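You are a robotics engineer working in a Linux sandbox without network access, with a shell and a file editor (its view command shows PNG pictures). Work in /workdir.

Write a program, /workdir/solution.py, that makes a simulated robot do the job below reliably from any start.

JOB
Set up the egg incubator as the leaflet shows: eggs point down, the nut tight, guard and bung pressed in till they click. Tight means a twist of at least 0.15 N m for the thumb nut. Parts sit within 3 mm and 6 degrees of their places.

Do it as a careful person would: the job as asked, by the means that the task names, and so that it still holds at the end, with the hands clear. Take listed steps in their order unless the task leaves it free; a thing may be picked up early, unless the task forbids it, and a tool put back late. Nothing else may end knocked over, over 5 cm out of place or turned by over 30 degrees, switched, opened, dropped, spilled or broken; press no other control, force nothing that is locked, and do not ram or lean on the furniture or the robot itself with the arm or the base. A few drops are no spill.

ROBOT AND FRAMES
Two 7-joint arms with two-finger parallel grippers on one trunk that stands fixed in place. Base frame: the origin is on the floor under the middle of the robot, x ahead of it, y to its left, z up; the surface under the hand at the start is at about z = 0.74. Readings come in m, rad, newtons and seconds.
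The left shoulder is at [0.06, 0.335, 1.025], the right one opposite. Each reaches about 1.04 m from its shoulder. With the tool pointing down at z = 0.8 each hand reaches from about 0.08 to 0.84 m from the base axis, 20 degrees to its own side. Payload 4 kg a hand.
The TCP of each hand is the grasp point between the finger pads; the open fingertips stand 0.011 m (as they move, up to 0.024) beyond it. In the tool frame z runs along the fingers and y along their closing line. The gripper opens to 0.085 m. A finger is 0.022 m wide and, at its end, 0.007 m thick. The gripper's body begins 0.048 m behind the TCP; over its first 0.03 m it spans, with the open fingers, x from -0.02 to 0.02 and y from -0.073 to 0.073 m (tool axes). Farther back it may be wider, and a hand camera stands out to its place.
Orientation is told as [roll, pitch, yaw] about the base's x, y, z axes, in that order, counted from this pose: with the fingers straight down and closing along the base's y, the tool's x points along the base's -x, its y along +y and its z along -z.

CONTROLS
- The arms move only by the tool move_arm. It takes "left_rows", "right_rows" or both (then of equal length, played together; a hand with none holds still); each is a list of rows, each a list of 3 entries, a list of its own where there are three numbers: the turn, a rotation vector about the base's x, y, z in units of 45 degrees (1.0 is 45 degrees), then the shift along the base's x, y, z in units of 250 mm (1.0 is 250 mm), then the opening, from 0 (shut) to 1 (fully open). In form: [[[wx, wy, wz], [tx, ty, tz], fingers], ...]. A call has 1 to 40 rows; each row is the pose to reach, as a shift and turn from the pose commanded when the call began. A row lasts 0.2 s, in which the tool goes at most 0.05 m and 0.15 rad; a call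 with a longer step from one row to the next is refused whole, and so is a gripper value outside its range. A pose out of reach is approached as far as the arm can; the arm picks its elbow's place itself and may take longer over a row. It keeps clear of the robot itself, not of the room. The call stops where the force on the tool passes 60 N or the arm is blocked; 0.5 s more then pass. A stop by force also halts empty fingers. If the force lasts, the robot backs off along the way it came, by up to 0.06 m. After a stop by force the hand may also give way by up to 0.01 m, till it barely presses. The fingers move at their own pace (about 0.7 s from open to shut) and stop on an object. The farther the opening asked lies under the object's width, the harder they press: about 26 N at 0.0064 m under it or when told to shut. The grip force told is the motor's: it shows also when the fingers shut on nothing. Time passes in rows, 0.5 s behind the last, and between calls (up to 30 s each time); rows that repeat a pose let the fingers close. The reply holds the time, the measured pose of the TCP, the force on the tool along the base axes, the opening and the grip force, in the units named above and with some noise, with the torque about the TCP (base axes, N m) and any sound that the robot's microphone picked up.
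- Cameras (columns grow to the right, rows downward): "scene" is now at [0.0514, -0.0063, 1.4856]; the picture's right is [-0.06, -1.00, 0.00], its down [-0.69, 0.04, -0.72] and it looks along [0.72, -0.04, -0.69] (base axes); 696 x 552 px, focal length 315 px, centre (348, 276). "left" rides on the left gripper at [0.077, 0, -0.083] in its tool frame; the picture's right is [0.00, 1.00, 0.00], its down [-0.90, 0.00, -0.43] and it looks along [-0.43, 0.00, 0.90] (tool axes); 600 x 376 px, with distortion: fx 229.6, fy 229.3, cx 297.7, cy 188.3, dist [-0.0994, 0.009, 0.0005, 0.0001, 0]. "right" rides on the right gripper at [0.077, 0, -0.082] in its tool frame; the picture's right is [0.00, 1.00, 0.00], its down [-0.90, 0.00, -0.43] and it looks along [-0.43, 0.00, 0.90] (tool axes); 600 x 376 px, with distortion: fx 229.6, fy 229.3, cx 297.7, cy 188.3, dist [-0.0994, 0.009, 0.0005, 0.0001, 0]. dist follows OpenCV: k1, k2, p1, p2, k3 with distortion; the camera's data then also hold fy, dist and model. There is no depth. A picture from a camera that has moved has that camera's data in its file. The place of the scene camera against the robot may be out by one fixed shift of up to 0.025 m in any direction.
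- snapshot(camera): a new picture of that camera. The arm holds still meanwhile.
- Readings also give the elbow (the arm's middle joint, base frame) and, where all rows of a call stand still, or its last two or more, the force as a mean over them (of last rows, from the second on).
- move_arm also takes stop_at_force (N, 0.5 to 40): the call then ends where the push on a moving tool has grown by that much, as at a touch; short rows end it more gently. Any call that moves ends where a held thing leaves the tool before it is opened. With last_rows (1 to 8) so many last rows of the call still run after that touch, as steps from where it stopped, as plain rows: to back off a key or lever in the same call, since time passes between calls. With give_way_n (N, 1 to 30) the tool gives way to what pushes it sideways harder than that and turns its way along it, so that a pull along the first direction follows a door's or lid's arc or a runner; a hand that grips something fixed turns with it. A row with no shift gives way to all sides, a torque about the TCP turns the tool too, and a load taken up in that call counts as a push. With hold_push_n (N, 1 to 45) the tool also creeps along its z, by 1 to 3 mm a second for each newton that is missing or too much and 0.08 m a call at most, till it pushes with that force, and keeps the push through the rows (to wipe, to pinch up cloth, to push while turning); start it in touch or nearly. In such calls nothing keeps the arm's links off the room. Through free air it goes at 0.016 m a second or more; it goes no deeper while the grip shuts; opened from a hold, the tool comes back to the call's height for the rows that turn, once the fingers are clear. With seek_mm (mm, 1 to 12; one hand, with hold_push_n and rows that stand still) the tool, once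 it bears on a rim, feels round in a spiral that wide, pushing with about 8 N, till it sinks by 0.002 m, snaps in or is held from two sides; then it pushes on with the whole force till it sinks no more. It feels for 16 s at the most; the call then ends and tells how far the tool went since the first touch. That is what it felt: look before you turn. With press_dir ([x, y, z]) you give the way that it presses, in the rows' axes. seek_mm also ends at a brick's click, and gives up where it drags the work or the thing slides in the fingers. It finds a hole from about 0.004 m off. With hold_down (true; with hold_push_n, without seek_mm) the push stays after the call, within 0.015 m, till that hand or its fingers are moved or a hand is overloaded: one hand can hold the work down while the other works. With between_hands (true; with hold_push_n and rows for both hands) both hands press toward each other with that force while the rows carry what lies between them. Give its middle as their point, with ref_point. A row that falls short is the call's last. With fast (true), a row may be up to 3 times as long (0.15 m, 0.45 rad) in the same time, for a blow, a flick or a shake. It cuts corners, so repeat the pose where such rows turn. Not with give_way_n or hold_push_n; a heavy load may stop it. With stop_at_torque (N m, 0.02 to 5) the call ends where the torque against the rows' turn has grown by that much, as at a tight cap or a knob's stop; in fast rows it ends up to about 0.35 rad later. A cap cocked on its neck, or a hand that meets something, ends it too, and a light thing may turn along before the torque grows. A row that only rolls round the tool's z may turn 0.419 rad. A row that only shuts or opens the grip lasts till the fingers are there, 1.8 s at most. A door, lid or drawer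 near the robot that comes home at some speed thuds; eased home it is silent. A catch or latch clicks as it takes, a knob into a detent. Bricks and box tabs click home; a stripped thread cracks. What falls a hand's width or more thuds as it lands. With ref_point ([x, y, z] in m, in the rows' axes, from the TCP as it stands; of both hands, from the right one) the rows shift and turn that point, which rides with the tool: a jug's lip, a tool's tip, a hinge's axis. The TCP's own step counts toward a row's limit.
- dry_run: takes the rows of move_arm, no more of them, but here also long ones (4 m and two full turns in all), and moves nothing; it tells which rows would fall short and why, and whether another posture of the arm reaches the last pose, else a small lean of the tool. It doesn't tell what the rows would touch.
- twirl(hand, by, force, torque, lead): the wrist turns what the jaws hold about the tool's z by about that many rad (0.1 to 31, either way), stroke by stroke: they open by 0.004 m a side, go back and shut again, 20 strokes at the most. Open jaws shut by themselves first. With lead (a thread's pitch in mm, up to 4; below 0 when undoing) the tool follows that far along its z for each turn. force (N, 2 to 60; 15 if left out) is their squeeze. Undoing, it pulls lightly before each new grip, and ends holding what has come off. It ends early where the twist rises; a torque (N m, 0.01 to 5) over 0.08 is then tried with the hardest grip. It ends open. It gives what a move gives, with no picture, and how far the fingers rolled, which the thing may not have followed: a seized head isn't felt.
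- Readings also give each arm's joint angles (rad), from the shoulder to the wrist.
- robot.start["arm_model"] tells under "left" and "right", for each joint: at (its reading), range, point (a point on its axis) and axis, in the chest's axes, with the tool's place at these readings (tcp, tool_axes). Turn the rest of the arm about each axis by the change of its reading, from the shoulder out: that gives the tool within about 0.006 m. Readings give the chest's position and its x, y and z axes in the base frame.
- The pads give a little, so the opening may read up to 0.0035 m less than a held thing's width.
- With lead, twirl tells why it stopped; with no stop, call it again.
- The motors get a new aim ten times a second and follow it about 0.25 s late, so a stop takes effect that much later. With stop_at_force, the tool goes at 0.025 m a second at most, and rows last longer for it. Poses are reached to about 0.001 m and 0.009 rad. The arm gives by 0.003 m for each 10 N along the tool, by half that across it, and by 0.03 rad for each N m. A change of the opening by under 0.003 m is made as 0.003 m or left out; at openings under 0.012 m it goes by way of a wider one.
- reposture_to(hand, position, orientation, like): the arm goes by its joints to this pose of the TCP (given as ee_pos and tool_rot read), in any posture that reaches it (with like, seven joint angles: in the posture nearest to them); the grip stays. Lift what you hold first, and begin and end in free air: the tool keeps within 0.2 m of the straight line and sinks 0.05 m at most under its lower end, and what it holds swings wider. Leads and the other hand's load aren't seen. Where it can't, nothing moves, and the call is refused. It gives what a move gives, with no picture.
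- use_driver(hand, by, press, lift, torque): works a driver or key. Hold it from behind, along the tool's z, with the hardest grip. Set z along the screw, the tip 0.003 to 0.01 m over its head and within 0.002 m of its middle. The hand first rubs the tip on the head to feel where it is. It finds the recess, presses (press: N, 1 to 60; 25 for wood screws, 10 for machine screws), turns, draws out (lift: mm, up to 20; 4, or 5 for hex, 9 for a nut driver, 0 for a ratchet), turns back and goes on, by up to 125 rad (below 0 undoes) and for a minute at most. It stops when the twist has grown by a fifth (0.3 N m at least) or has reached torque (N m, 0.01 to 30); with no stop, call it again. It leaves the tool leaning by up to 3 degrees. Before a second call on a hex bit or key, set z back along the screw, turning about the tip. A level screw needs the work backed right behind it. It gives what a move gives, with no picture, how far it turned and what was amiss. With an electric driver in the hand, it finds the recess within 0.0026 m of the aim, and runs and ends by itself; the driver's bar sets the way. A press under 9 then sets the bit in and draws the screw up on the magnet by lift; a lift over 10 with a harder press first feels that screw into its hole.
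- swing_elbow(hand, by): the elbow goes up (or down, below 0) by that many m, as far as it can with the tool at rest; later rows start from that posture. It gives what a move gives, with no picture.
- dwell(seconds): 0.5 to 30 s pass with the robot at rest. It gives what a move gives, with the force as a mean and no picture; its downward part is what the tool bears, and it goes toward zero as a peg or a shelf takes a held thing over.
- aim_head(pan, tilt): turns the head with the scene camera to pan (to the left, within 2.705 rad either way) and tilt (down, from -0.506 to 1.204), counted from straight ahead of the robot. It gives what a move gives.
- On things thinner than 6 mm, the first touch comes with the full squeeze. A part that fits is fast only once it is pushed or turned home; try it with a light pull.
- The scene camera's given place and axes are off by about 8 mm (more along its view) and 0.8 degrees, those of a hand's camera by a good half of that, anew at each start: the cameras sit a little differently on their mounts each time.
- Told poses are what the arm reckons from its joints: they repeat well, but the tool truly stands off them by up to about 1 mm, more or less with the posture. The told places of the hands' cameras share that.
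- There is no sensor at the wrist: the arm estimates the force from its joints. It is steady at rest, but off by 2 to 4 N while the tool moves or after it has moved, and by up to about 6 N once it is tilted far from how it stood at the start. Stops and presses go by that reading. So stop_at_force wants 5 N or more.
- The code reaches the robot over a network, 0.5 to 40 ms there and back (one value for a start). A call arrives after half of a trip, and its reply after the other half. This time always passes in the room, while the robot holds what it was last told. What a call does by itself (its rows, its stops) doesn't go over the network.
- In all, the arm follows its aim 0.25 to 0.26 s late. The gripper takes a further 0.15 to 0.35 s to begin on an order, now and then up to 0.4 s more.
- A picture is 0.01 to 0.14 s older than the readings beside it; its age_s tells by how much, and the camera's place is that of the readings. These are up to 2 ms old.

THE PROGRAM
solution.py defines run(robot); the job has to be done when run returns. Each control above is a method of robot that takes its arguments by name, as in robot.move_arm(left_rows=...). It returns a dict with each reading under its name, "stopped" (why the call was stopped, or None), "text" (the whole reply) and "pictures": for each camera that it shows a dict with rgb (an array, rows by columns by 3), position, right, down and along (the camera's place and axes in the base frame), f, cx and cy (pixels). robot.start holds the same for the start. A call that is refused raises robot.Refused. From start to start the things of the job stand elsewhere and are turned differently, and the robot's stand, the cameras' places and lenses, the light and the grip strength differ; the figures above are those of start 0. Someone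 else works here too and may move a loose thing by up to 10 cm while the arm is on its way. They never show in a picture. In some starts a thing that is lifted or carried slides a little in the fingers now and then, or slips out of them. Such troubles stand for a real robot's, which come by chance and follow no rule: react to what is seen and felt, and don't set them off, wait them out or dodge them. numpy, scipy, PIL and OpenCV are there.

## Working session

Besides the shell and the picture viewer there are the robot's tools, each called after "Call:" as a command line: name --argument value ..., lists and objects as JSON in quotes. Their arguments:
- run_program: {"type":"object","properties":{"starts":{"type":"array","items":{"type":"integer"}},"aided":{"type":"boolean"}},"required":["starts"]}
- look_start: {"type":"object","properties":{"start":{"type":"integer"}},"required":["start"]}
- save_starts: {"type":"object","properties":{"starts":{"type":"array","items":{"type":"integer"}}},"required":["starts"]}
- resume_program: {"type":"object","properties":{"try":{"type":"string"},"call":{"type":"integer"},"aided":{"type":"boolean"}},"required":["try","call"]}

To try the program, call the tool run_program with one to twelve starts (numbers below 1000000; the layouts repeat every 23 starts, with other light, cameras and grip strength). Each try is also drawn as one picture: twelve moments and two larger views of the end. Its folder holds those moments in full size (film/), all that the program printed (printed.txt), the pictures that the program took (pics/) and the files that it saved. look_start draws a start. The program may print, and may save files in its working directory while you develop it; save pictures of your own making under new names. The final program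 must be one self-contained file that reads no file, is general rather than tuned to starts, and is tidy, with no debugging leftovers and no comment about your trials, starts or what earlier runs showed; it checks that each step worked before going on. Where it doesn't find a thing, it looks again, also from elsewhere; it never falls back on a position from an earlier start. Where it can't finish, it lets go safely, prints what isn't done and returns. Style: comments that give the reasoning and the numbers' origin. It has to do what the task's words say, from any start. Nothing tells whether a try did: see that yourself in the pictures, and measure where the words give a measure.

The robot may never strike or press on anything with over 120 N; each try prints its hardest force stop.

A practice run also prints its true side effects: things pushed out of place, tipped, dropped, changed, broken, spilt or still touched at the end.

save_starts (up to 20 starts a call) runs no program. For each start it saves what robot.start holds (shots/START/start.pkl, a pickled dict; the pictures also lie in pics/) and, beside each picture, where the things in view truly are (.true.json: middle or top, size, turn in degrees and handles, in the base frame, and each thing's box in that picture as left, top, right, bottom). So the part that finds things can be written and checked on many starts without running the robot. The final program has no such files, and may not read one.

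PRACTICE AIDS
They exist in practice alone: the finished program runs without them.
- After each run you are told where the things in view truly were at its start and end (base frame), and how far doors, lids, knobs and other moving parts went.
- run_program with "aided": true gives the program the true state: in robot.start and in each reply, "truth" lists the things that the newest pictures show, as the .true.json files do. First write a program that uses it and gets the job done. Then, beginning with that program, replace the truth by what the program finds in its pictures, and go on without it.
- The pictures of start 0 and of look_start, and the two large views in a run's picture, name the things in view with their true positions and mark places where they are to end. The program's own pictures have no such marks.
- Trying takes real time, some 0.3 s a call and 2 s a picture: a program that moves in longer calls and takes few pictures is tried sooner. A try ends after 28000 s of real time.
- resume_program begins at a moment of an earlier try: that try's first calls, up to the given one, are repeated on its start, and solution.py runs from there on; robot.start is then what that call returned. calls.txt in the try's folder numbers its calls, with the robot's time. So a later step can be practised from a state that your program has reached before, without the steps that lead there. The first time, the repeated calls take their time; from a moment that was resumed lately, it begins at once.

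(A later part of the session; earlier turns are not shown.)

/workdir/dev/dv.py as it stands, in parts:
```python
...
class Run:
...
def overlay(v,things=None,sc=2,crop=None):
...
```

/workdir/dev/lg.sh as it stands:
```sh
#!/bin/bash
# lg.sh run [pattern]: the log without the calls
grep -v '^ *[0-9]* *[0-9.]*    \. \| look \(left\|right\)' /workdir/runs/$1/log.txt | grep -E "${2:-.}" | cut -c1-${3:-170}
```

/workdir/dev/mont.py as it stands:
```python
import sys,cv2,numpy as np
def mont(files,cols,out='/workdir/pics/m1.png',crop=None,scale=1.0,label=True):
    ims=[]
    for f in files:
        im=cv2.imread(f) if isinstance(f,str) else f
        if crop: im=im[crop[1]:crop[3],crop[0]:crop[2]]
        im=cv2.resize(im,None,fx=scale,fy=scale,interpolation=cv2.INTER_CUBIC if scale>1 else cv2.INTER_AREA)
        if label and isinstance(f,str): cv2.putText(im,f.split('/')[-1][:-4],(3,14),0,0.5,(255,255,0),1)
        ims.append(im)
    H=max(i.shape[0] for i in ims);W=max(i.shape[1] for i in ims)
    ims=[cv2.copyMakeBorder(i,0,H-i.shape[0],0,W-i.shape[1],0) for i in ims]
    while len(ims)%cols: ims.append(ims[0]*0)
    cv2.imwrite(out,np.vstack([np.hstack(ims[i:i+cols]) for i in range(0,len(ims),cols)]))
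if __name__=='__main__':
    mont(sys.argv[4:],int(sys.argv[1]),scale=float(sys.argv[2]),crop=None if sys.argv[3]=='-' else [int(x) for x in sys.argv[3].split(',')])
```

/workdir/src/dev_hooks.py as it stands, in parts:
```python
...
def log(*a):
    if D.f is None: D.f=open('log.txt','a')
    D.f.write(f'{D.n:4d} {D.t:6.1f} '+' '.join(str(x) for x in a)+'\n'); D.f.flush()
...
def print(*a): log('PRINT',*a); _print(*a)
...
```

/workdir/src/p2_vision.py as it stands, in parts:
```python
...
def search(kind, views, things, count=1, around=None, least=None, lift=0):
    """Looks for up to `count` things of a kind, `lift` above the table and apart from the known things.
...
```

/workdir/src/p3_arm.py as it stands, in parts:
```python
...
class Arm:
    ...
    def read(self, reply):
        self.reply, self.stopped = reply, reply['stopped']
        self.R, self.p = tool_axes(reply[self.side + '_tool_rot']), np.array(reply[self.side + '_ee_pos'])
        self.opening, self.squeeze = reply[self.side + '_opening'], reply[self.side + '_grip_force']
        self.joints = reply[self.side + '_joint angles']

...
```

View /workdir/pics/m1.png

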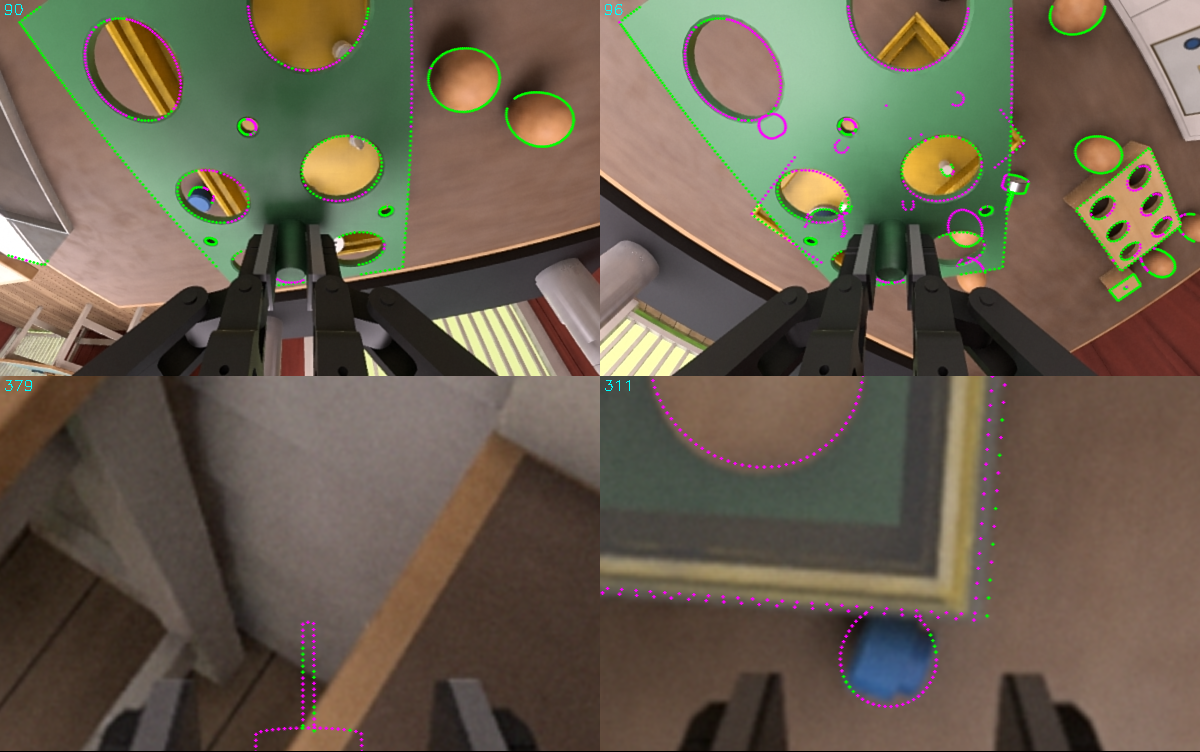

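```bash
cd /workdir && cat > dev/stats.py <<'E'
import sys,re,glob,numpy as np,collections
S=collections.defaultdict(list); E=collections.defaultdict(list)
for f in sorted(glob.glob(f'/workdir/runs/{sys.argv[1]}/log.txt')):
    step=0
    for l in open(f):
        if ' STEP ' in l: step=int(l.split()[3])
        m=re.search(r'(thing|refit (\[.*?\])|inspect|load) (\w+):([\d.]+)\(.*?err\((.*?)\)',l)
        if not m or m[3]=='leaflet': continue
        c=m[1].split()[0]+(str(m[2].count(',')+1) if m[2] else '')
        if c=='thing' and step: continue
        e=np.array([float(x) for x in m[5].split(',')])
        if np.linalg.norm(e)>8: print('FAR',f.split('/')[-2],l.strip()[:110]) if c=='thing' else 0; continue
        S[m[3],c].append(float(m[4])); E[m[3],c].append(e)
for k in sorted({k for k,_ in S}):
    print(k,' | '.join(f"{c} {min(S[k,c]):.2f}/{np.median(S[k,c]):.2f} xy{np.sqrt(np.mean(np.array(E[k,c])[:,:2]**2)):.1f} z{np.mean(np.array(E[k,c])[:,2]):+.1f}" for c in('thing','refit1','refit2','load','inspect') if S.get((k,c))))
E
python3 dev/stats.py '013_*'; grep -h "lower" runs/013*/log.txt | grep False | awk '{print $4}' | sort | uniq -c; grep -h "inspect egg" runs/013*/log.txt | sed 's/.* t\([0-9.]*\) err.* T\([0-9]*\) .*/\1:\2/' | tr '\n' ' '
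```

```text
base thing 0.88/0.90 xy0.5 z+0.0 | refit1 0.55/0.84 xy0.8 z+0.2 | refit2 0.36/0.78 xy0.7 z-0.2
block thing 0.65/0.91 xy0.7 z+0.0
bung thing 0.63/0.87 xy0.5 z+0.0 | refit1 0.44/0.69 xy1.5 z-1.6 | refit2 0.50/0.55 xy1.3 z-2.0 | load 0.00/0.00 xy0.5 z-0.1 | inspect 0.60/0.72 xy0.9 z-1.8
cover thing 0.73/0.78 xy0.8 z+0.0 | refit1 0.44/0.66 xy0.6 z-0.0 | refit2 0.38/0.68 xy1.1 z+0.1 | load 0.00/0.00 xy0.6 z+0.0 | inspect 0.59/0.68 xy0.6 z+0.0
egg thing 0.67/0.83 xy0.7 z-0.2 | refit1 0.42/0.89 xy0.6 z-0.1 | refit2 0.54/0.89 xy0.6 z+0.0 | load 0.00/0.00 xy0.5 z+0.3 | inspect 0.66/0.89 xy0.5 z+0.4
guard thing 0.80/0.85 xy0.7 z+0.5 | refit1 0.59/0.88 xy0.5 z+0.6 | refit2 0.75/0.87 xy0.5 z+1.2 | load 0.00/0.00 xy0.4 z+0.7 | inspect 0.72/0.79 xy0.6 z+0.7
nut thing 0.70/0.83 xy0.7 z+0.0 | refit1 0.69/0.88 xy0.5 z+0.0 | refit2 0.79/0.88 xy0.7 z+0.0 | load 0.00/0.00 xy0.6 z-0.1 | inspect 0.76/0.84 xy0.4 z-0.2
plate thing 0.69/0.72 xy0.6 z+0.0 | refit1 0.67/0.80 xy0.6 z+0.4 | refit2 0.58/0.77 xy0.7 z+0.4 | load 0.00/0.00 xy0.5 z+0.5 | inspect 0.69/0.78 xy0.6 z-0.1
pot thing 0.70/0.81 xy0.5 z+0.0 | refit1 0.71/0.84 xy0.6 z+0.1 | refit2 0.50/0.81 xy0.6 z+0.3 | load 0.00/0.00 xy0.5 z+0.5 | inspect 0.73/0.78 xy0.6 z+0.1
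stand thing 0.59/0.70 xy0.7 z+0.0 | refit1 0.72/0.72 xy0.4 z+0.0
thermometer thing 0.64/0.74 xy1.0 z-0.2 | refit1 0.60/0.74 xy0.9 z+0.5 | refit2 0.65/0.72 xy0.9 z+0.3 | load 0.00/0.00 xy0.5 z+1.2 | inspect 0.61/0.72 xy1.0 z+2.4
     38 cover
     10 thermometer
4.3:0 0.1:0 1.6:1 0.5:0 0.6:0 0.3:1 0.5:1 0.9:1 7.8:0 1.1:0 8.0:8 4.2:1 0.8:0 0.9:1 1.2:0 2.1:1 0.4:0 0.4:0 2.3:0 0.8:1 1.7:1 0.7:1 1.6:1 2.4:1 0.8:1 1.2:1 0.8:1 0.6:0 1.3:0 2.0:0 1.3:1 1.5:2 1.3:0 1.4:0 0.3:0 0.7:1 0.8:1 0.8:2 1.9:2 3.9:5 0.5:0 1.7:2 2.1:1 1.1:0 
```

```bash
cd /workdir && grep -H "inspect egg.* T[4-9]\|inspect egg.* t[4-9]" runs/013*/log.txt | cut -c5-150; for s in 9 8; do dev/lg.sh 013_start$s 'PLAN egg|load egg|inspect egg' 160 | head -9; done; dev/lg.sh 013_start15 . 160 | sed -n '/PLAN thermometer (520/,$p' | grep -v "thing\|refit.*cover:0.[4-9].*moved (" | head -32
```

```text
/013_start1/log.txt: 219  551.9 inspect egg:0.81(540.7,62.9,771.0) t4.3 err(1.1,0.9,0.6) T0 off seat (-0.1,0.2,0.6) dyaw -0.1
/013_start15/log.txt: 195  471.1 inspect egg:0.77(643.7,-100.7,770.6) t7.8 err(-0.2,-0.5,0.0) T0 off seat (-0.0,-0.9,-0.4) dyaw 0.3
/013_start15/log.txt: 236  529.0 inspect egg:0.90(645.5,-100.3,770.7) t8.0 err(-0.7,0.4,0.1) T8 off seat (0.7,1.7,-1.3) dyaw 0.2
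/013_start15/log.txt: 257  557.9 inspect egg:0.85(645.5,-98.8,770.7) t4.2 err(0.1,0.1,0.4) T1 off seat (0.4,-0.6,-0.5) dyaw -0.3
/013_start9/log.txt: 192  471.9 inspect egg:0.80(638.4,-84.8,770.4) t3.9 err(0.3,-0.5,0.0) T5 off seat (0.6,-0.1,-0.8) dyaw -0.0
 133  370.5 PLAN egg (812.5,-255.8,755.0) right cost 11.8 pitch -82 w 43 room 12 Thing (520.0,-310.6,755.0) t79 1.8s
 145  391.9 load egg:0.00(519.5,-310.6,824.3) t79.0 err(-0.4,0.2,0.6) T76 px 0.60 slip (0.3,-0.0,-0.4) (-0.0,1.2,0.0) illus (-0.0,0.0,0.1) (0.0,-1.5,0.0) 
 149  400.8 PLAN egg (520.0,-310.6,755.0) right cost 6.8 pitch 30 w 43 room 12 Seat (652.8,-146.6,770.3) t0 1.1s
 161  428.0 load egg:0.00(652.1,-146.0,840.0) t0.3 err(0.2,-1.1,-0.3) T1 px 0.48 slip (-0.1,0.3,0.3) (0.0,-0.3,0.0) illus (-0.2,0.0,0.2) (-0.0,0.3,0.0) 
 163  429.4 load egg:0.00(652.5,-147.6,795.0) t0.1 err(0.5,-0.6,-0.3) T0 px 0.41 slip (-0.1,0.3,0.6) (0.0,-0.0,0.0) illus (-0.2,0.0,0.2) (-0.0,0.3,0.0) 
 171  438.6 inspect egg:0.92(651.6,-146.2,770.1) t1.9 err(-0.7,-0.7,-0.3) T2 off seat (-0.1,0.4,-0.6) dyaw 0.1
 171  438.6 PLAN egg (663.8,-593.9,740.0) right cost 2.4 pitch 0 w 43 room 12 Seat (640.0,-84.4,770.6) t0 1.1s
 182  460.9 load egg:0.00(639.8,-83.6,839.4) t0.2 err(0.9,-0.7,1.1) T5 px 0.56 slip (-0.0,0.0,-0.5) (-0.1,-0.6,0.0) illus (-0.1,0.0,0.1) (0.0,0.5,-0.0) 
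 184  462.4 load egg:0.00(639.7,-84.6,795.2) t0.2 err(0.8,-0.7,0.9) T5 px 0.55 slip (-0.0,0.1,-0.5) (-0.1,-0.9,0.0) illus (-0.1,0.0,0.1) (0.0,0.5,-0.0) 
 134  379.4 PLAN egg (766.5,-539.3,755.0) right cost 12.2 pitch 75 w 43 room 12 Thing (500.0,-370.6,755.0) t79 2.6s
 144  397.5 load egg:0.00(499.8,-369.5,825.7) t79.1 err(-0.2,0.3,1.0) T79 px 0.31 slip (0.1,0.3,-0.1) (-0.0,0.5,0.0) illus (0.1,0.1,-0.1) (-0.0,-0.3,0.0) 
 148  406.6 PLAN egg (500.0,-370.6,755.0) right cost 7.2 pitch 30 w 43 room 12 Seat (448.4,-152.3,770.2) t0 2.0s
 159  428.6 load egg:0.00(448.1,-152.3,840.5) t0.2 err(0.0,-0.3,0.2) T1 px 0.25 slip (-0.2,0.1,0.1) (-0.0,-0.1,-0.0) illus (0.0,0.0,0.0) (-0.0,0.2,0.0) 
 161  430.0 load egg:0.00(447.9,-152.4,794.3) t0.1 err(-0.1,-0.4,0.0) T0 px 0.26 slip (-0.2,0.1,0.0) (0.0,-0.1,-0.0) illus (0.0,0.0,0.0) (-0.0,0.2,0.0) 
 169  439.5 inspect egg:0.96(447.3,-152.6,770.4) t1.3 err(-0.0,-0.6,0.1) T0 off seat (-0.1,0.1,-0.8) dyaw -0.1
 169  439.5 PLAN egg (728.5,-616.5,755.0) right cost 14.7 pitch -90 w 43 room 12 Thing (500.0,-429.4,755.0) t79 1.9s
 179  459.6 load egg:0.00(500.5,-430.5,825.5) t79.2 err(0.5,-0.3,1.7) T79 px 0.65 slip (0.0,0.0,-0.7) (0.0,0.3,-0.0) illus (-0.1,-0.0,0.2) (0.0,-1.8,-0.0) 
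 183  468.9 PLAN egg (500.0,-429.4,755.0) right cost 7.9 pitch -38 w 43 room 12 Seat (445.3,-88.8,771.1) t0 1.4s
 363  722.5 PLAN thermometer (520.0,-339.7,755.0) right cost 7.5 pitch -45 w 30 room 12 Seat (658.2,33.3,816.5) t0 0.2s
 366  732.4 refit [366] thermometer:0.79(520.8,-338.6,755.0) t90.0 err(-0.4,1.9,1.0) T90 moved (2.2,1.1,0.0)
 370  737.0 refit [370] thermometer:0.70(521.1,-338.7,755.0) t90.0 err(0.3,1.7,1.0) T90 moved (0.8,-0.2,0.0)
 370  737.0 refit [366, 370] thermometer:0.72(520.7,-338.7,755.2) t90.0 err(0.0,1.8,1.2) T90 moved (0.7,-0.1,0.2)
 374  745.6 load thermometer:0.00(658.0,33.7,886.1) t0.3 err(-0.0,-0.5,1.6) T1 px 0.72 slip (-0.6,0.9,-0.3) (-0.1,0.1,0.1) illus (0.6,-0.1,-0.7) (0.0,0.2,0.0) 
 376  746.8 load thermometer:0.00(658.0,31.1,864.0) t0.3 err(-1.0,-0.8,1.5) T1 px 0.70 slip (-0.6,0.9,-0.3) (-0.1,-0.0,0.1) illus (0.6,-0.1,-0.7) (0.0,0.2,0.0) 
 376  746.8 refit [374, 376] LOST cover:0.55(672.4,-62.2,782.3) t0.0 err(-0.6,-1.2,0.3) T0 dy-0.2 rate 0.54 moved 
 376  746.8 PRINT Setback: the cover is not where it was.
 384  770.5 load thermometer:0.00(657.7,32.8,888.1) t0.1 err(-0.3,-0.2,1.6) T1 px 0.69 slip (-0.6,0.9,-0.4) (-0.1,0.0,0.1) illus (0.6,-0.1,-0.7) (0.0,0.2,0.0) 
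 386  771.6 load thermometer:0.00(657.7,30.9,864.1) t0.1 err(-0.3,-0.0,1.6) T1 px 0.79 slip (-0.7,0.9,-0.4) (-0.2,-0.2,0.2) illus (0.6,-0.1,-0.7) (0.0,0.2,0.0) 
 386  771.6 refit [384, 386] LOST cover:0.61(671.9,-62.8,782.7) t0.0 err(-1.1,-1.8,0.7) T0 dy-0.4 rate 0.56 moved 
 386  771.6 PRINT Setback: the cover is not where it was.
 394  795.3 load thermometer:0.00(657.8,33.3,887.8) t0.1 err(-0.2,-0.7,1.3) T1 px 0.67 slip (-0.6,0.9,-0.5) (-0.1,-0.0,0.1) illus (0.6,-0.1,-0.7) (0.0,0.2,0.0) 
 396  796.5 load thermometer:0.00(658.3,30.5,865.7) t0.2 err(-0.7,-0.4,1.2) T1 px 0.80 slip (-0.7,0.9,-0.4) (-0.2,-0.2,0.2) illus (0.6,-0.1,-0.7) (0.0,0.2,0.0) 
 400  802.1 lower thermometer False before (-0.0,-0.2,36.9) (-0.0,-0.0,0.1) after (-0.9,0.6,30.4) F (-1.7,0.0,2.2) stop
 402  803.0 load thermometer:0.00(658.9,25.4,867.9) t0.0 err(-0.1,-0.5,1.4) T1 px 0.71 slip (-0.6,0.9,-0.4) (-0.1,-0.1,0.1) illus (0.6,-0.1,-0.7) (0.0,0.2,0.0) 
 406  808.8 lower thermometer False before (-0.0,0.2,35.6) (-0.0,-0.0,0.0) after (-0.0,-0.4,30.3) F (-0.3,1.6,2.2) stop
 411  815.0 lower thermometer False before (-0.1,-0.4,36.1) (0.2,0.2,0.2) after (-0.0,-0.3,30.3) F (-1.9,0.7,2.8) stop
 416  821.4 lower thermometer False before (-0.4,-0.7,36.2) (0.0,0.3,-0.3) after (-0.0,-0.6,30.3) F (-0.3,1.9,1.1) stop
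 421  827.5 lower thermometer False before (-0.5,-0.3,35.1) (-0.1,0.2,-0.3) after (-0.6,-0.1,30.2) F (-1.0,-0.1,1.9) stop
 426  834.3 lower thermometer False before (0.8,0.0,36.6) (0.1,0.4,-0.2) after (0.6,0.0,30.1) F (1.1,0.8,2.3) stop
 431  840.7 lower thermometer False before (-0.5,-0.1,36.3) (0.1,0.3,0.3) after (-0.0,0.3,30.2) F (-0.6,1.0,1.9) stop
 436  847.2 lower thermometer False before (0.2,-0.3,36.1) (-0.2,-0.3,-0.1) after (0.1,-0.1,30.3) F (-0.5,0.7,1.8) stop
 441  853.8 lower thermometer False before (-0.3,-0.9,35.5) (0.2,-0.1,-0.1) after (-0.3,-0.2,30.2) F (-0.3,0.9,1.4) stop
 446  860.3 lower thermometer False before (0.7,0.3,36.2) (-0.3,0.1,-0.1) after (0.7,0.5,30.1) F (1.2,1.2,1.6) stop
 451  870.6 lower thermometer True before (-0.1,0.7,36.0) (0.2,-0.4,-0.0) after (-0.6,1.3,7.2) F (-1.5,3.0,2.3) 
 455  873.5 refit [453, 455] cover:0.38(673.8,-64.3,785.2) t0.0 err(-0.2,-2.3,3.2) T0 dy-0.3 moved (0.8,4.1,-1.2)
 455  873.5 inspect thermometer:0.61(659.5,29.2,819.6) t0.9 err(0.2,-2.6,4.1) T0 off seat (-0.5,-0.1,-0.6) dyaw 0.1
 455  873.5 PRINT done sim 874 cpu 43 real 876
```

```bash
cd /workdir && cat > dev/v2.py <<'E'
exec(open('/workdir/dev/dv.py').read().split("if __name__")[0])
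r=Run('013_start15'); ims=[overlay(r(374),None,1.3),overlay(r(376),None,1.3)]
ims+=[overlay(r(193),[],3.9,(200,175,400,300)),overlay(r(195),[],3.9,(200,120,400,245))]
mont(ims,2)
r=Run('013_start9'); last=None
for n,m in r.meta.items():
    for x in m['truth']:
        if x['name']=='hatching egg' and (np.linalg.norm(np.array(x['centre'][:2])-[.665,-.593])<.01 or np.linalg.norm(np.array(x['centre'][:2])-[.639,-.084])<.005):
            s=(x['centre'],x['tilt'],x['yaw'])
            if s!=last: print(n,s); last=s
E
python3 dev/v2.py; sed -n '/^ 17[3-9] \|^ 180 /p' runs/013_start9/log.txt | cut -c1-150
```

```text
3 ([0.665, -0.593, 0.768], 0, -74.0)
182 ([0.639, -0.083, 0.866], 5, -48.0)
184 ([0.639, -0.084, 0.822], 5, -48.0)
190 ([0.64, -0.084, 0.798], 5, -48.0)
 173  448.8    . move_ r 13  (663.5,-594.6,856.2) (0.1,-0.2,59.9) F (0.1,0.7,0.0) op 54.7 0.0 q (-0.2,1.1,0.7,0.8,-0.6,1.4,-1.4)   
 174  448.8 look right
 174  448.8 refit [174] egg:0.86(664.4,-593.5,740.0) t0.0 err(-0.6,-0.5,-0.3) T0 moved (0.6,0.4,0.0)
 175  449.8    . move_ r 2  (664.3,-593.6,841.9) (-0.1,0.2,60.0) F (-0.1,-0.6,-0.5) op 54.7 0.0 q    
 176  450.6    . move_ r 2  (664.8,-593.1,832.2) (0.0,-0.2,60.0) F (-0.4,0.1,-0.3) op 54.7 0.1 q    
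 177  453.4    . move_ r 11 {'stop_at_force': 10} (663.9,-593.2,785.6) (-0.1,0.2,60.0) F (-0.6,1.5,1.4) op 54.7 0.1 q    
 178  453.4 look right
 178  453.4 refit [178] egg:0.86(664.2,-593.4,740.0) t0.0 err(-0.8,-0.4,-0.3) T0 moved (-0.2,0.1,0.0)
 178  453.4 refit [174, 178] egg:0.90(664.1,-593.6,740.4) t0.0 err(-0.9,-0.6,0.1) T0 moved (-0.2,-0.2,0.4)
 179  454.7    . move_ r 1  (664.0,-593.3,786.0) (-0.1,0.2,60.0) F (-0.7,1.5,1.3) op 41.0 17.8 q    
 180  456.4    . move_ r 6  (664.2,-593.8,856.3) (-0.2,0.2,60.0) F (-1.0,0.2,-0.1) op 41.0 18.0 q    
```

View /workdir/pics/m1.png

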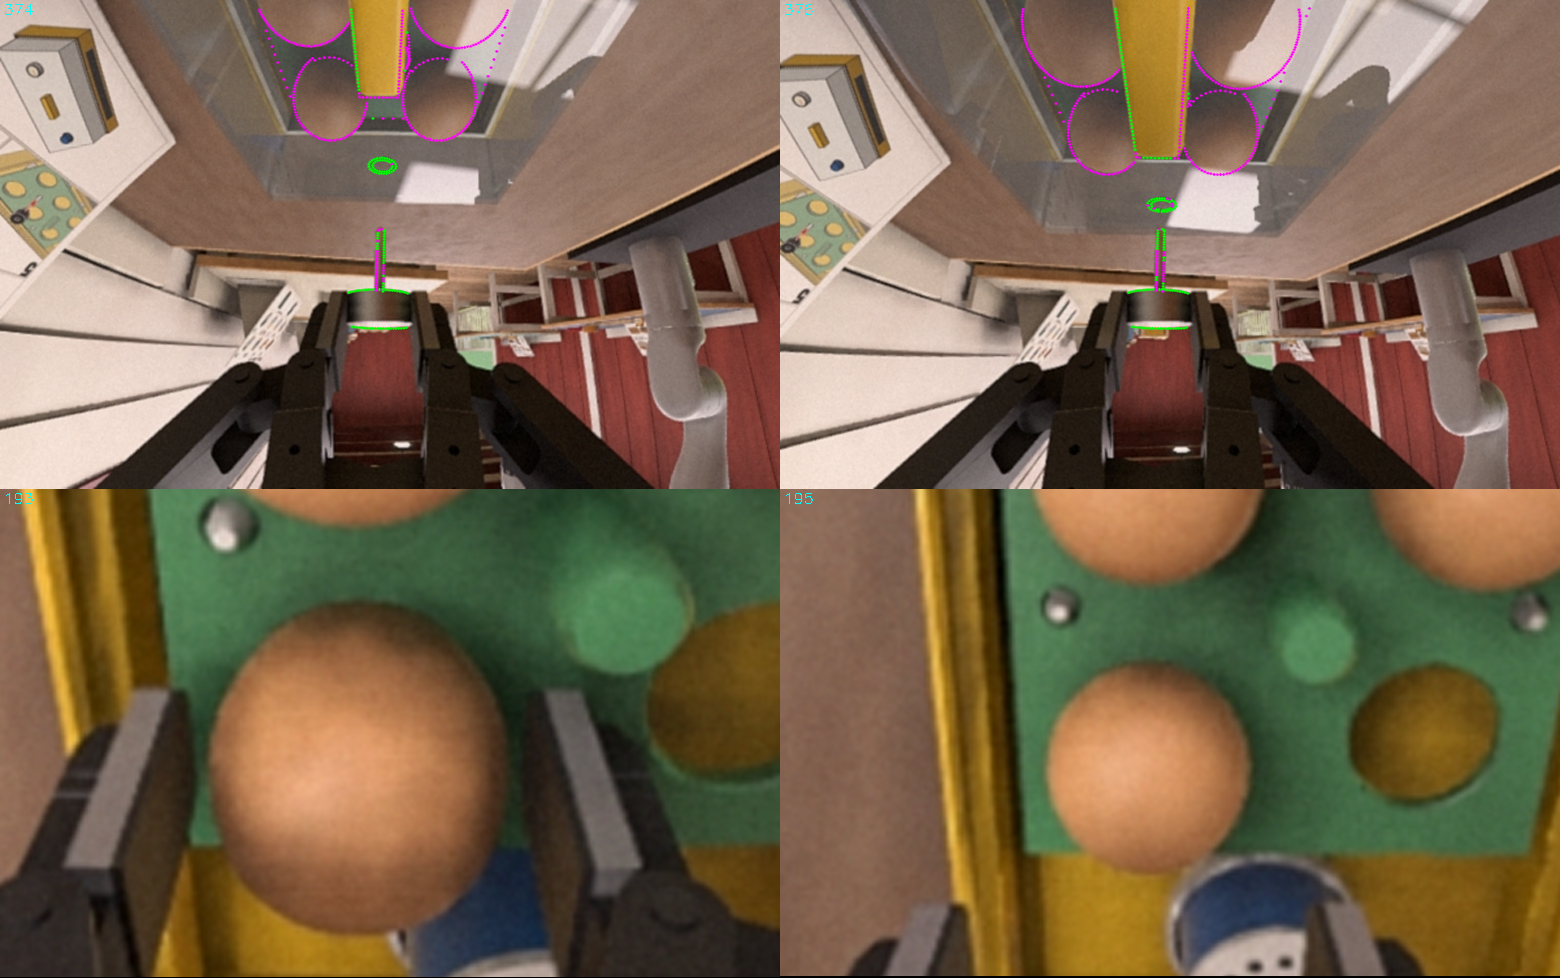

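```bash
cd /workdir && wc -l src/*.py && cat build.sh && cat src/p1_shapes.py
```

```text
  103 src/dev_hooks.py
  298 src/p1_shapes.py
  458 src/p2_vision.py
  390 src/p3_arm.py
  506 src/p4_job.py
 1755 total
#!/bin/bash
# build.sh [dev]  -> solution.py
cd /workdir
cat src/p1_shapes.py src/p2_vision.py src/p3_arm.py src/p4_job.py > solution.py
if [ "$1" = dev ]; then cat src/dev_hooks.py >> solution.py; fi
python3 -m py_compile solution.py && wc -l solution.py
"""Sets up the egg incubator in the order of its leaflet.

Pot, guard, egg plate, thumb nut, six eggs, cover, bung and thermometer are each found by colour, measured by
fitting their outline to the hand cameras' pictures, carried by whichever hand can do it, and checked in place.
"""
import functools
import itertools

import cv2
import numpy as np
from scipy.ndimage import gaussian_filter1d
from scipy.spatial.transform import Rotation

MM = 1e-3
DEG = np.pi / 180
TABLE = 0.74
UP = np.array([0.0, 0.0, 1.0])


class Trouble(Exception):
    """A step went wrong; the text says how."""


class Moved(Trouble):
    """A thing isn't where it was last seen."""


def turn(vector):
    return Rotation.from_rotvec(vector).as_matrix()


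def wrap(angle):
    return (angle + np.pi) % (2 * np.pi) - np.pi


def unit(v):
    return v / np.linalg.norm(v, axis=-1, keepdims=True)


def ramp(x, low, high):
    return np.clip((x - low) / (high - low), 0, 1)


# ---------------------------------------------------------------------------------------------------------------
# Shapes. Sizes are in mm, measured on the parts in close pictures from several sides. A part's origin is the
# middle of its foot, with z up as it stands in the finished incubator.
# ---------------------------------------------------------------------------------------------------------------

def box(x, y, z0, z1, half_x, half_y):
    """A solid: its middle, its half sizes, whether it is round about z, and the radius of its edges."""
    return [x, y, (z0 + z1) / 2, half_x, half_y, (z1 - z0) / 2, 0, 0]


def drum(x, y, z0, z1, radius, edge=0):
    return [x, y, (z0 + z1) / 2, radius, radius, (z1 - z0) / 2, 1, edge]


def circle(x, y, z, radius, n=40):
    a = np.arange(n) * 2 * np.pi / n
    return np.c_[x + radius * np.cos(a), y + radius * np.sin(a), np.full(n, z)]


def tube(x, y, z0, z1, radius):
    return np.vstack([circle(x, y, z0, radius), circle(x, y, z1, radius)])


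def corners(half_x, half_y, *heights):
    return np.array([[i * half_x, j * half_y, z] for z in heights for i in (-1, 1) for j in (-1, 1)], float)


class Outline:
    """The convex outline of some points, and what its edge looks like.

    The picture's `channel` is higher inside than outside if sign is 1, lower if it is -1. `colour` is the part's
    colour beside the edge. Edges lower than `above` lie in the part's own shadow and would bias a fit.
    """

    def __init__(self, points, channel, colour=None, sign=1, above=-1, gap=3.0):
        self.points = np.asarray(points) * MM
        self.channel, self.colour, self.sign, self.above, self.gap = channel, colour, sign, above * MM, gap


class Shape:
    """A kind of thing: solids to keep clear of, outlines to fit, and the coloured patch that gives it away."""

    def __init__(self, solids, outlines=(), middle=0, patch=None, clear=()):
        table = np.array(solids, float)
        self.centres, self.halves, self.edges = table[:, :3] * MM, table[:, 3:6] * MM, table[:, 7] * MM
        self.round = table[:, 6] > 0
        self.opaque = np.array([k not in clear for k in range(len(table))])
        self.outlines, self.patch = outlines, patch
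        self.middle = UP * middle * MM
        self.radius = np.max(np.linalg.norm(np.abs(self.centres - self.middle) + self.halves, axis=1))
        self.low, self.high = (self.centres - self.halves).min(0), (self.centres + self.halves).max(0)

    def distance(self, points, opaque_only=False):
        """Signed distance of points, given in the shape's own frame, from its solids."""
        best = np.full(points.shape[:-1], 1.0)
        for k in np.flatnonzero(self.opaque | (not opaque_only)):
            d = np.abs(points - self.centres[k])
            half = self.halves[k] - self.edges[k]
            if self.round[k]:
                parts = [np.hypot(d[..., 0], d[..., 1]) - half[0], d[..., 2] - half[2]]
            else:
                parts = [d[..., i] - half[i] for i in range(3)]
            outside = np.sqrt(sum(np.maximum(q, 0) ** 2 for q in parts))
            best = np.minimum(best, outside + np.minimum(np.maximum.reduce(parts), 0) - self.edges[k])
        return best


def skin(centre, half, step):
    """Points on the faces of a box, at most `step` apart."""
    axes = [np.linspace(-h, h, int(np.ceil(2 * h / step)) + 1) for h in half]
    grid = np.stack(np.meshgrid(*axes), -1).reshape(-1, 3)
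    return centre + grid[np.any(np.abs(grid) == half, 1)]


def egg_points():
    t = np.linspace(0.1, np.pi - 0.1, 26)
    radii = 21.1 * np.sin(t) * (1 - 0.14 * np.cos(t) + 0.04 * np.cos(t) ** 2)
    return np.vstack([circle(0, 0, z, r, 32) for z, r in zip(28.8 * (1 - np.cos(t)), radii)])


POSTS = [(-57, 0), (117, 0), (61, 0), (61, 51), (61, -51), (-1, 51), (-1, -51)]
EGG_HOLES = [(x, y) for x in (0, -62, 62) for y in (-32, 32)]
STAND_HOLES = [(x, y) for x in (0, -62, 62) for y in (-30, 30)]

# patch = (colour, height, half length, half width); no half width means that it is round.
SHAPES = {
    'base': Shape(
        [box(0, 0, 0, 22, 140, 80), drum(-100, 0, 22, 30, 27), drum(61, 0, 42, 64, 3)]
        + [box(0, s * 75, 0, 42, 140, 5) for s in (-1, 1)] + [box(s * 135, 0, 0, 42, 5, 80) for s in (-1, 1)]
        + [box(0, s * 78, 0, 50.5, 140, 2) for s in (-1, 1)] + [box(s * 138, 0, 0, 50.5, 2, 80) for s in (-1, 1)]
        + [drum(x, y, 22, 42, 6) for x, y in POSTS] + [drum(-1, s * 51, 42, 53, 3) for s in (-1, 1)],
        [Outline(corners(140, 80, 2, 50.5), 'yellow', 'yellow', above=45, gap=5),
         Outline(tube(-100, 0, 23, 30, 27.3), 'white', above=28),
         Outline(circle(-100, 0, 30, 23.3), 'white', sign=-1)]
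        + [Outline(tube(x, y, 23.5, 41.2, 6.3), 'white', above=27) for x, y in POSTS],
        25, ('yellow', 42, 140, 80)),
    'plate': Shape(
        [box(0, 0, 0, 6, 93, 62), drum(-31, 0, 6, 34, 8)],
        [Outline(corners(93, 62, 0, 5.8), 'green', 'green', above=5, gap=5),
         Outline(tube(-31, 0, 6, 34, 8), 'any', above=12)]
        + [Outline(circle(x, y, 5.8, 17.8), 'green', 'green', -1, gap=4) for x, y in EGG_HOLES]
        + [Outline(circle(x, y, 5.8, 3.3), 'green', sign=-1, gap=1.5) for x, y in ((31, 0), (-31, 51), (-31, -51))],
        10, ('green', 6, 93, 62)),
    'pot': Shape(
        [drum(0, 0, 0, 36, 23)],
        [Outline(tube(0, 0, 0.5, 36.5, 22.8), 'blue', 'blue', above=4),
         Outline(circle(0, 0, 36.3, 19.5), 'light', 'blue', -1)],
        18, ('blue', 25, 24)),
    'guard': Shape(
        [drum(0, 0, 0, 6, 19), drum(0, 0, 6, 9, 23), drum(0, 0, 9, 25, 8)],
        [Outline(circle(0, 0, 9, 23.1), 'white', 'white', gap=2),
         Outline(circle(0, 0, 25, 6.6), 'any', gap=2)],
        12, ('white', 10, 22)),
    'nut': Shape(
        [drum(0, 0, 0, 8, 8), drum(0, 0, 8, 22, 13)],
        [Outline(circle(0, 0, 22.2, 13.1), 'any', 'grey', gap=2), Outline(circle(0, 0, 22.2, 3.4), 'dark', gap=1),
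         Outline(tube(0, 0, 8.8, 22, 13.3), 'any', gap=3)],
        11, ('grey', 19, 14)),
    'bung': Shape(
        [drum(0, 0, 0, 6, 11), drum(0, 0, 6, 20, 13.3)],
        [Outline(np.vstack([tube(0, 0, 6.2, 19, 13.2), circle(0, 0, 20, 12.2)]), 'blue', 'blue', gap=2)],
        10, ('blue', 16, 14)),
    'egg': Shape(
        [drum(0, 0, 9.5, 57.5, 21.3, 21), drum(0, 0, 0, 34, 16.3, 16)],
        [Outline(egg_points(), 'any', 'shell', gap=2.5)],
        30, ('shell', 32, 21)),
    'cover': Shape(
        [box(0, 0, 0, 68, 135, 75), box(0, 0, 68, 88, 30, 6)],
        [Outline(corners(29.5, 6, 68, 87.8), 'yellow', 'yellow'),
         Outline(corners(135, 75, 0, 68), 'blue', above=60, gap=6),
         Outline(circle(-100, 0, 68, 17), 'blue'), Outline(circle(-100, 0, 68, 13.4), 'blue', sign=-1),
         Outline(circle(95, 0, 68, 7.3), 'dark', gap=2), Outline(circle(95, 0, 68, 5.4), 'dark', sign=-1, gap=2)],
        44, ('yellow', 84, 30, 8), clear=[0]),
    'thermometer': Shape(
        [drum(0, 0, 33, 46.5, 15), drum(0, 0, 0, 33, 1.8)],
        [Outline(tube(0, 0, 33, 46.3, 14.8), 'any', gap=2), Outline(tube(0, 0, 0.5, 33, 1.6), 'any', gap=2)],
        39.7, ('metal', 18, 12)),
    'stand': Shape(
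        [box(0, 0, 0, 30, 93, 60)],
        [Outline(corners(93, 60, 30), 'light', 'wood', gap=5)]
        + [Outline(circle(x, y, 30, 18), 'light', 'wood', -1, gap=4) for x, y in STAND_HOLES],
        15, ('wood', 30, 93, 60)),
    'block': Shape(
        [box(0, 0, 0, 30, 25, 25)],
        [Outline(corners(25, 25, 30), 'light', 'wood'), Outline(circle(0, 0, 30, 2.5), 'dark', gap=1.5)],
        15, ('wood', 30, 25, 25)),
    # The leaflet is an A3 board that leans back on its strut; its origin is the middle of its lower edge.
    # It is found less exactly than the parts, so it is given 10 mm more all round.
    'leaflet': Shape([box(55, 0, 0, 300, 65, 222)], middle=150),
}


class Thing:
    """A shape at a place: axes R and origin p in the robot's base frame."""

    def __init__(self, kind, R, p, shape=None):
        self.kind, self.R, self.p = kind, np.array(R, float), np.array(p, float)
        self.shape = shape or SHAPES[kind]
        self.score = self.seen = self.evidence = 0.0      # how pictures bear it out: see rate

    def copy(self):
        return Thing(self.kind, self.R, self.p, self.shape)

    def at(self, *mm):
        return self.p + self.R @ np.array(mm) * MM

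    @property
    def middle(self):
        return self.p + self.R @ self.shape.middle

    @property
    def yaw(self):
        return np.arctan2(self.R[1, 0], self.R[0, 0])

    @property
    def tilt(self):
        return np.arccos(np.clip(self.R[2, 2], -1, 1))

    def shift(self, by, rotation=np.zeros(3)):
        """Moves the thing and turns it about its middle."""
        middle = self.middle + by
        self.R = turn(rotation) @ self.R
        self.p = middle - self.R @ self.shape.middle

    def distance(self, points, opaque_only=False):
        return self.shape.distance((points - self.p) @ self.R, opaque_only)

    def gap(self, points, far=40 * MM):
        """As distance, but quick for many points, since it doesn't tell how much more than `far` it is."""
        gaps = np.full(points.shape[:-1], far)
        near = np.sum((points - self.middle) ** 2, -1) < (self.shape.radius + far) ** 2
        local = (points[near] - self.p) @ self.R
        boxed = np.all((local > self.shape.low - far) & (local < self.shape.high + far), 1)
        near[near] = boxed
        gaps[near] = np.minimum(self.shape.distance(local[boxed]), far)
        return gaps

    def moved(self, R, p):
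        """This thing in an outer frame, in which its present frame has axes R and origin p."""
        return Thing(self.kind, R @ self.R, p + R @ self.p, self.shape)

    def seen_from(self, R, p):
        """This thing in the frame with axes R and origin p."""
        return self.moved(R.T, -R.T @ p)


# How each kind can rest on the table: the tilt of its axis (degrees) and the height of its middle (mm).
# A lying egg dips its point by 11 degrees; the thermometer lies on the rim of its head or stands on its dial.
RESTS = {'egg': [(0, 30), (79, 20.7)], 'thermometer': [(90, 15), (180, 7)], 'pot': [(0, 18), (90, 23), (180, 18)],
         'nut': [(0, 11), (90, 13), (180, 11)], 'bung': [(0, 10), (90, 13.3), (180, 10)]}


def resting(kind, xy, yaw=0.0, rest=None):
    """A thing on the table with its middle over xy; if it lies, its top points along yaw."""
    tilt, height = rest or (0, SHAPES[kind].middle[2] / MM)
    R = turn(UP * yaw) @ turn([0, tilt * DEG, 0])
    return Thing(kind, R, np.array([xy[0], xy[1], TABLE + height * MM]) - R @ SHAPES[kind].middle)


def holder_seats(kind, things):
    """Eggs may sit in the stand, sunk till their points are 12 mm over the table, the thermometer in its block."""
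    seats = {('egg', 'stand'): [(x, y, 12) for x, y in STAND_HOLES], ('thermometer', 'block'): [(0, 0, 4)]}
    return [Thing(kind, np.eye(3), holder.at(*seat)) for holder in things for seat in seats.get((kind, holder.kind), [])]


def finger_reach(opening):
    """How far the fingertips stand beyond the TCP: they swing on 57 mm links, from 11 mm open to 24 mm shut."""
    swing = (opening / 2 - 5 * MM) / (57.15 * MM)
    return min(24 * MM, 11 * MM + 57.15 * MM * (np.sqrt(1 - swing ** 2) - 0.755))


def hand_solids(opening):
    """The hand in its tool frame (mm), measured with the other hand's camera; the fingers come first."""
    face, tip = opening / 2 / MM, finger_reach(opening) / MM

    def span(side, y0, y1, z0, z1, half_x):
        return box(0, side * (y0 + y1) / 2, z0, z1, half_x, (y1 - y0) / 2)

    fingers = [solid for s in (-1, 1) for solid in (
        span(s, face, face + 7.5, tip - 38, tip, 11), span(s, face + 7, face + 13.5, tip - 40, tip - 6, 7),
        span(s, face, face + 17, tip - 50, tip - 35, 14), span(s, face + 5, face + 32, tip - 58, tip - 42, 14),
        span(s, 10, min(70, face + 44), -92, tip - 54, 19))]
    return fingers + [box(0, 0, -100, -48, 21, 38), drum(0, 0, -230, -100, 39), box(-45, 0, -121, -83, 10, 19),
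                      box(83, 0, -115, -82, 17, 16), box(60, 0, -172, -135, 25, 46)]


def hand_points(opening):
    """Points on the hand's surface (tool frame) for tests of clearance: close together on the fingers' ends,
    and 4 mm outside the rest, which is less well known and swings farther."""
    points = []
    for k, solid in enumerate(np.array(hand_solids(opening), float)):
        centre, half = solid[:3], solid[3:6]
        grid = skin(centre, half, 8) if k < 10 and k % 5 < 2 else skin(centre, half + 4 * (k % 5 == 4 or k > 9), 26)
        points.append(grid[grid[:, 2] > centre[2] + half[2] - 45])
    return np.vstack(points) * MM
```

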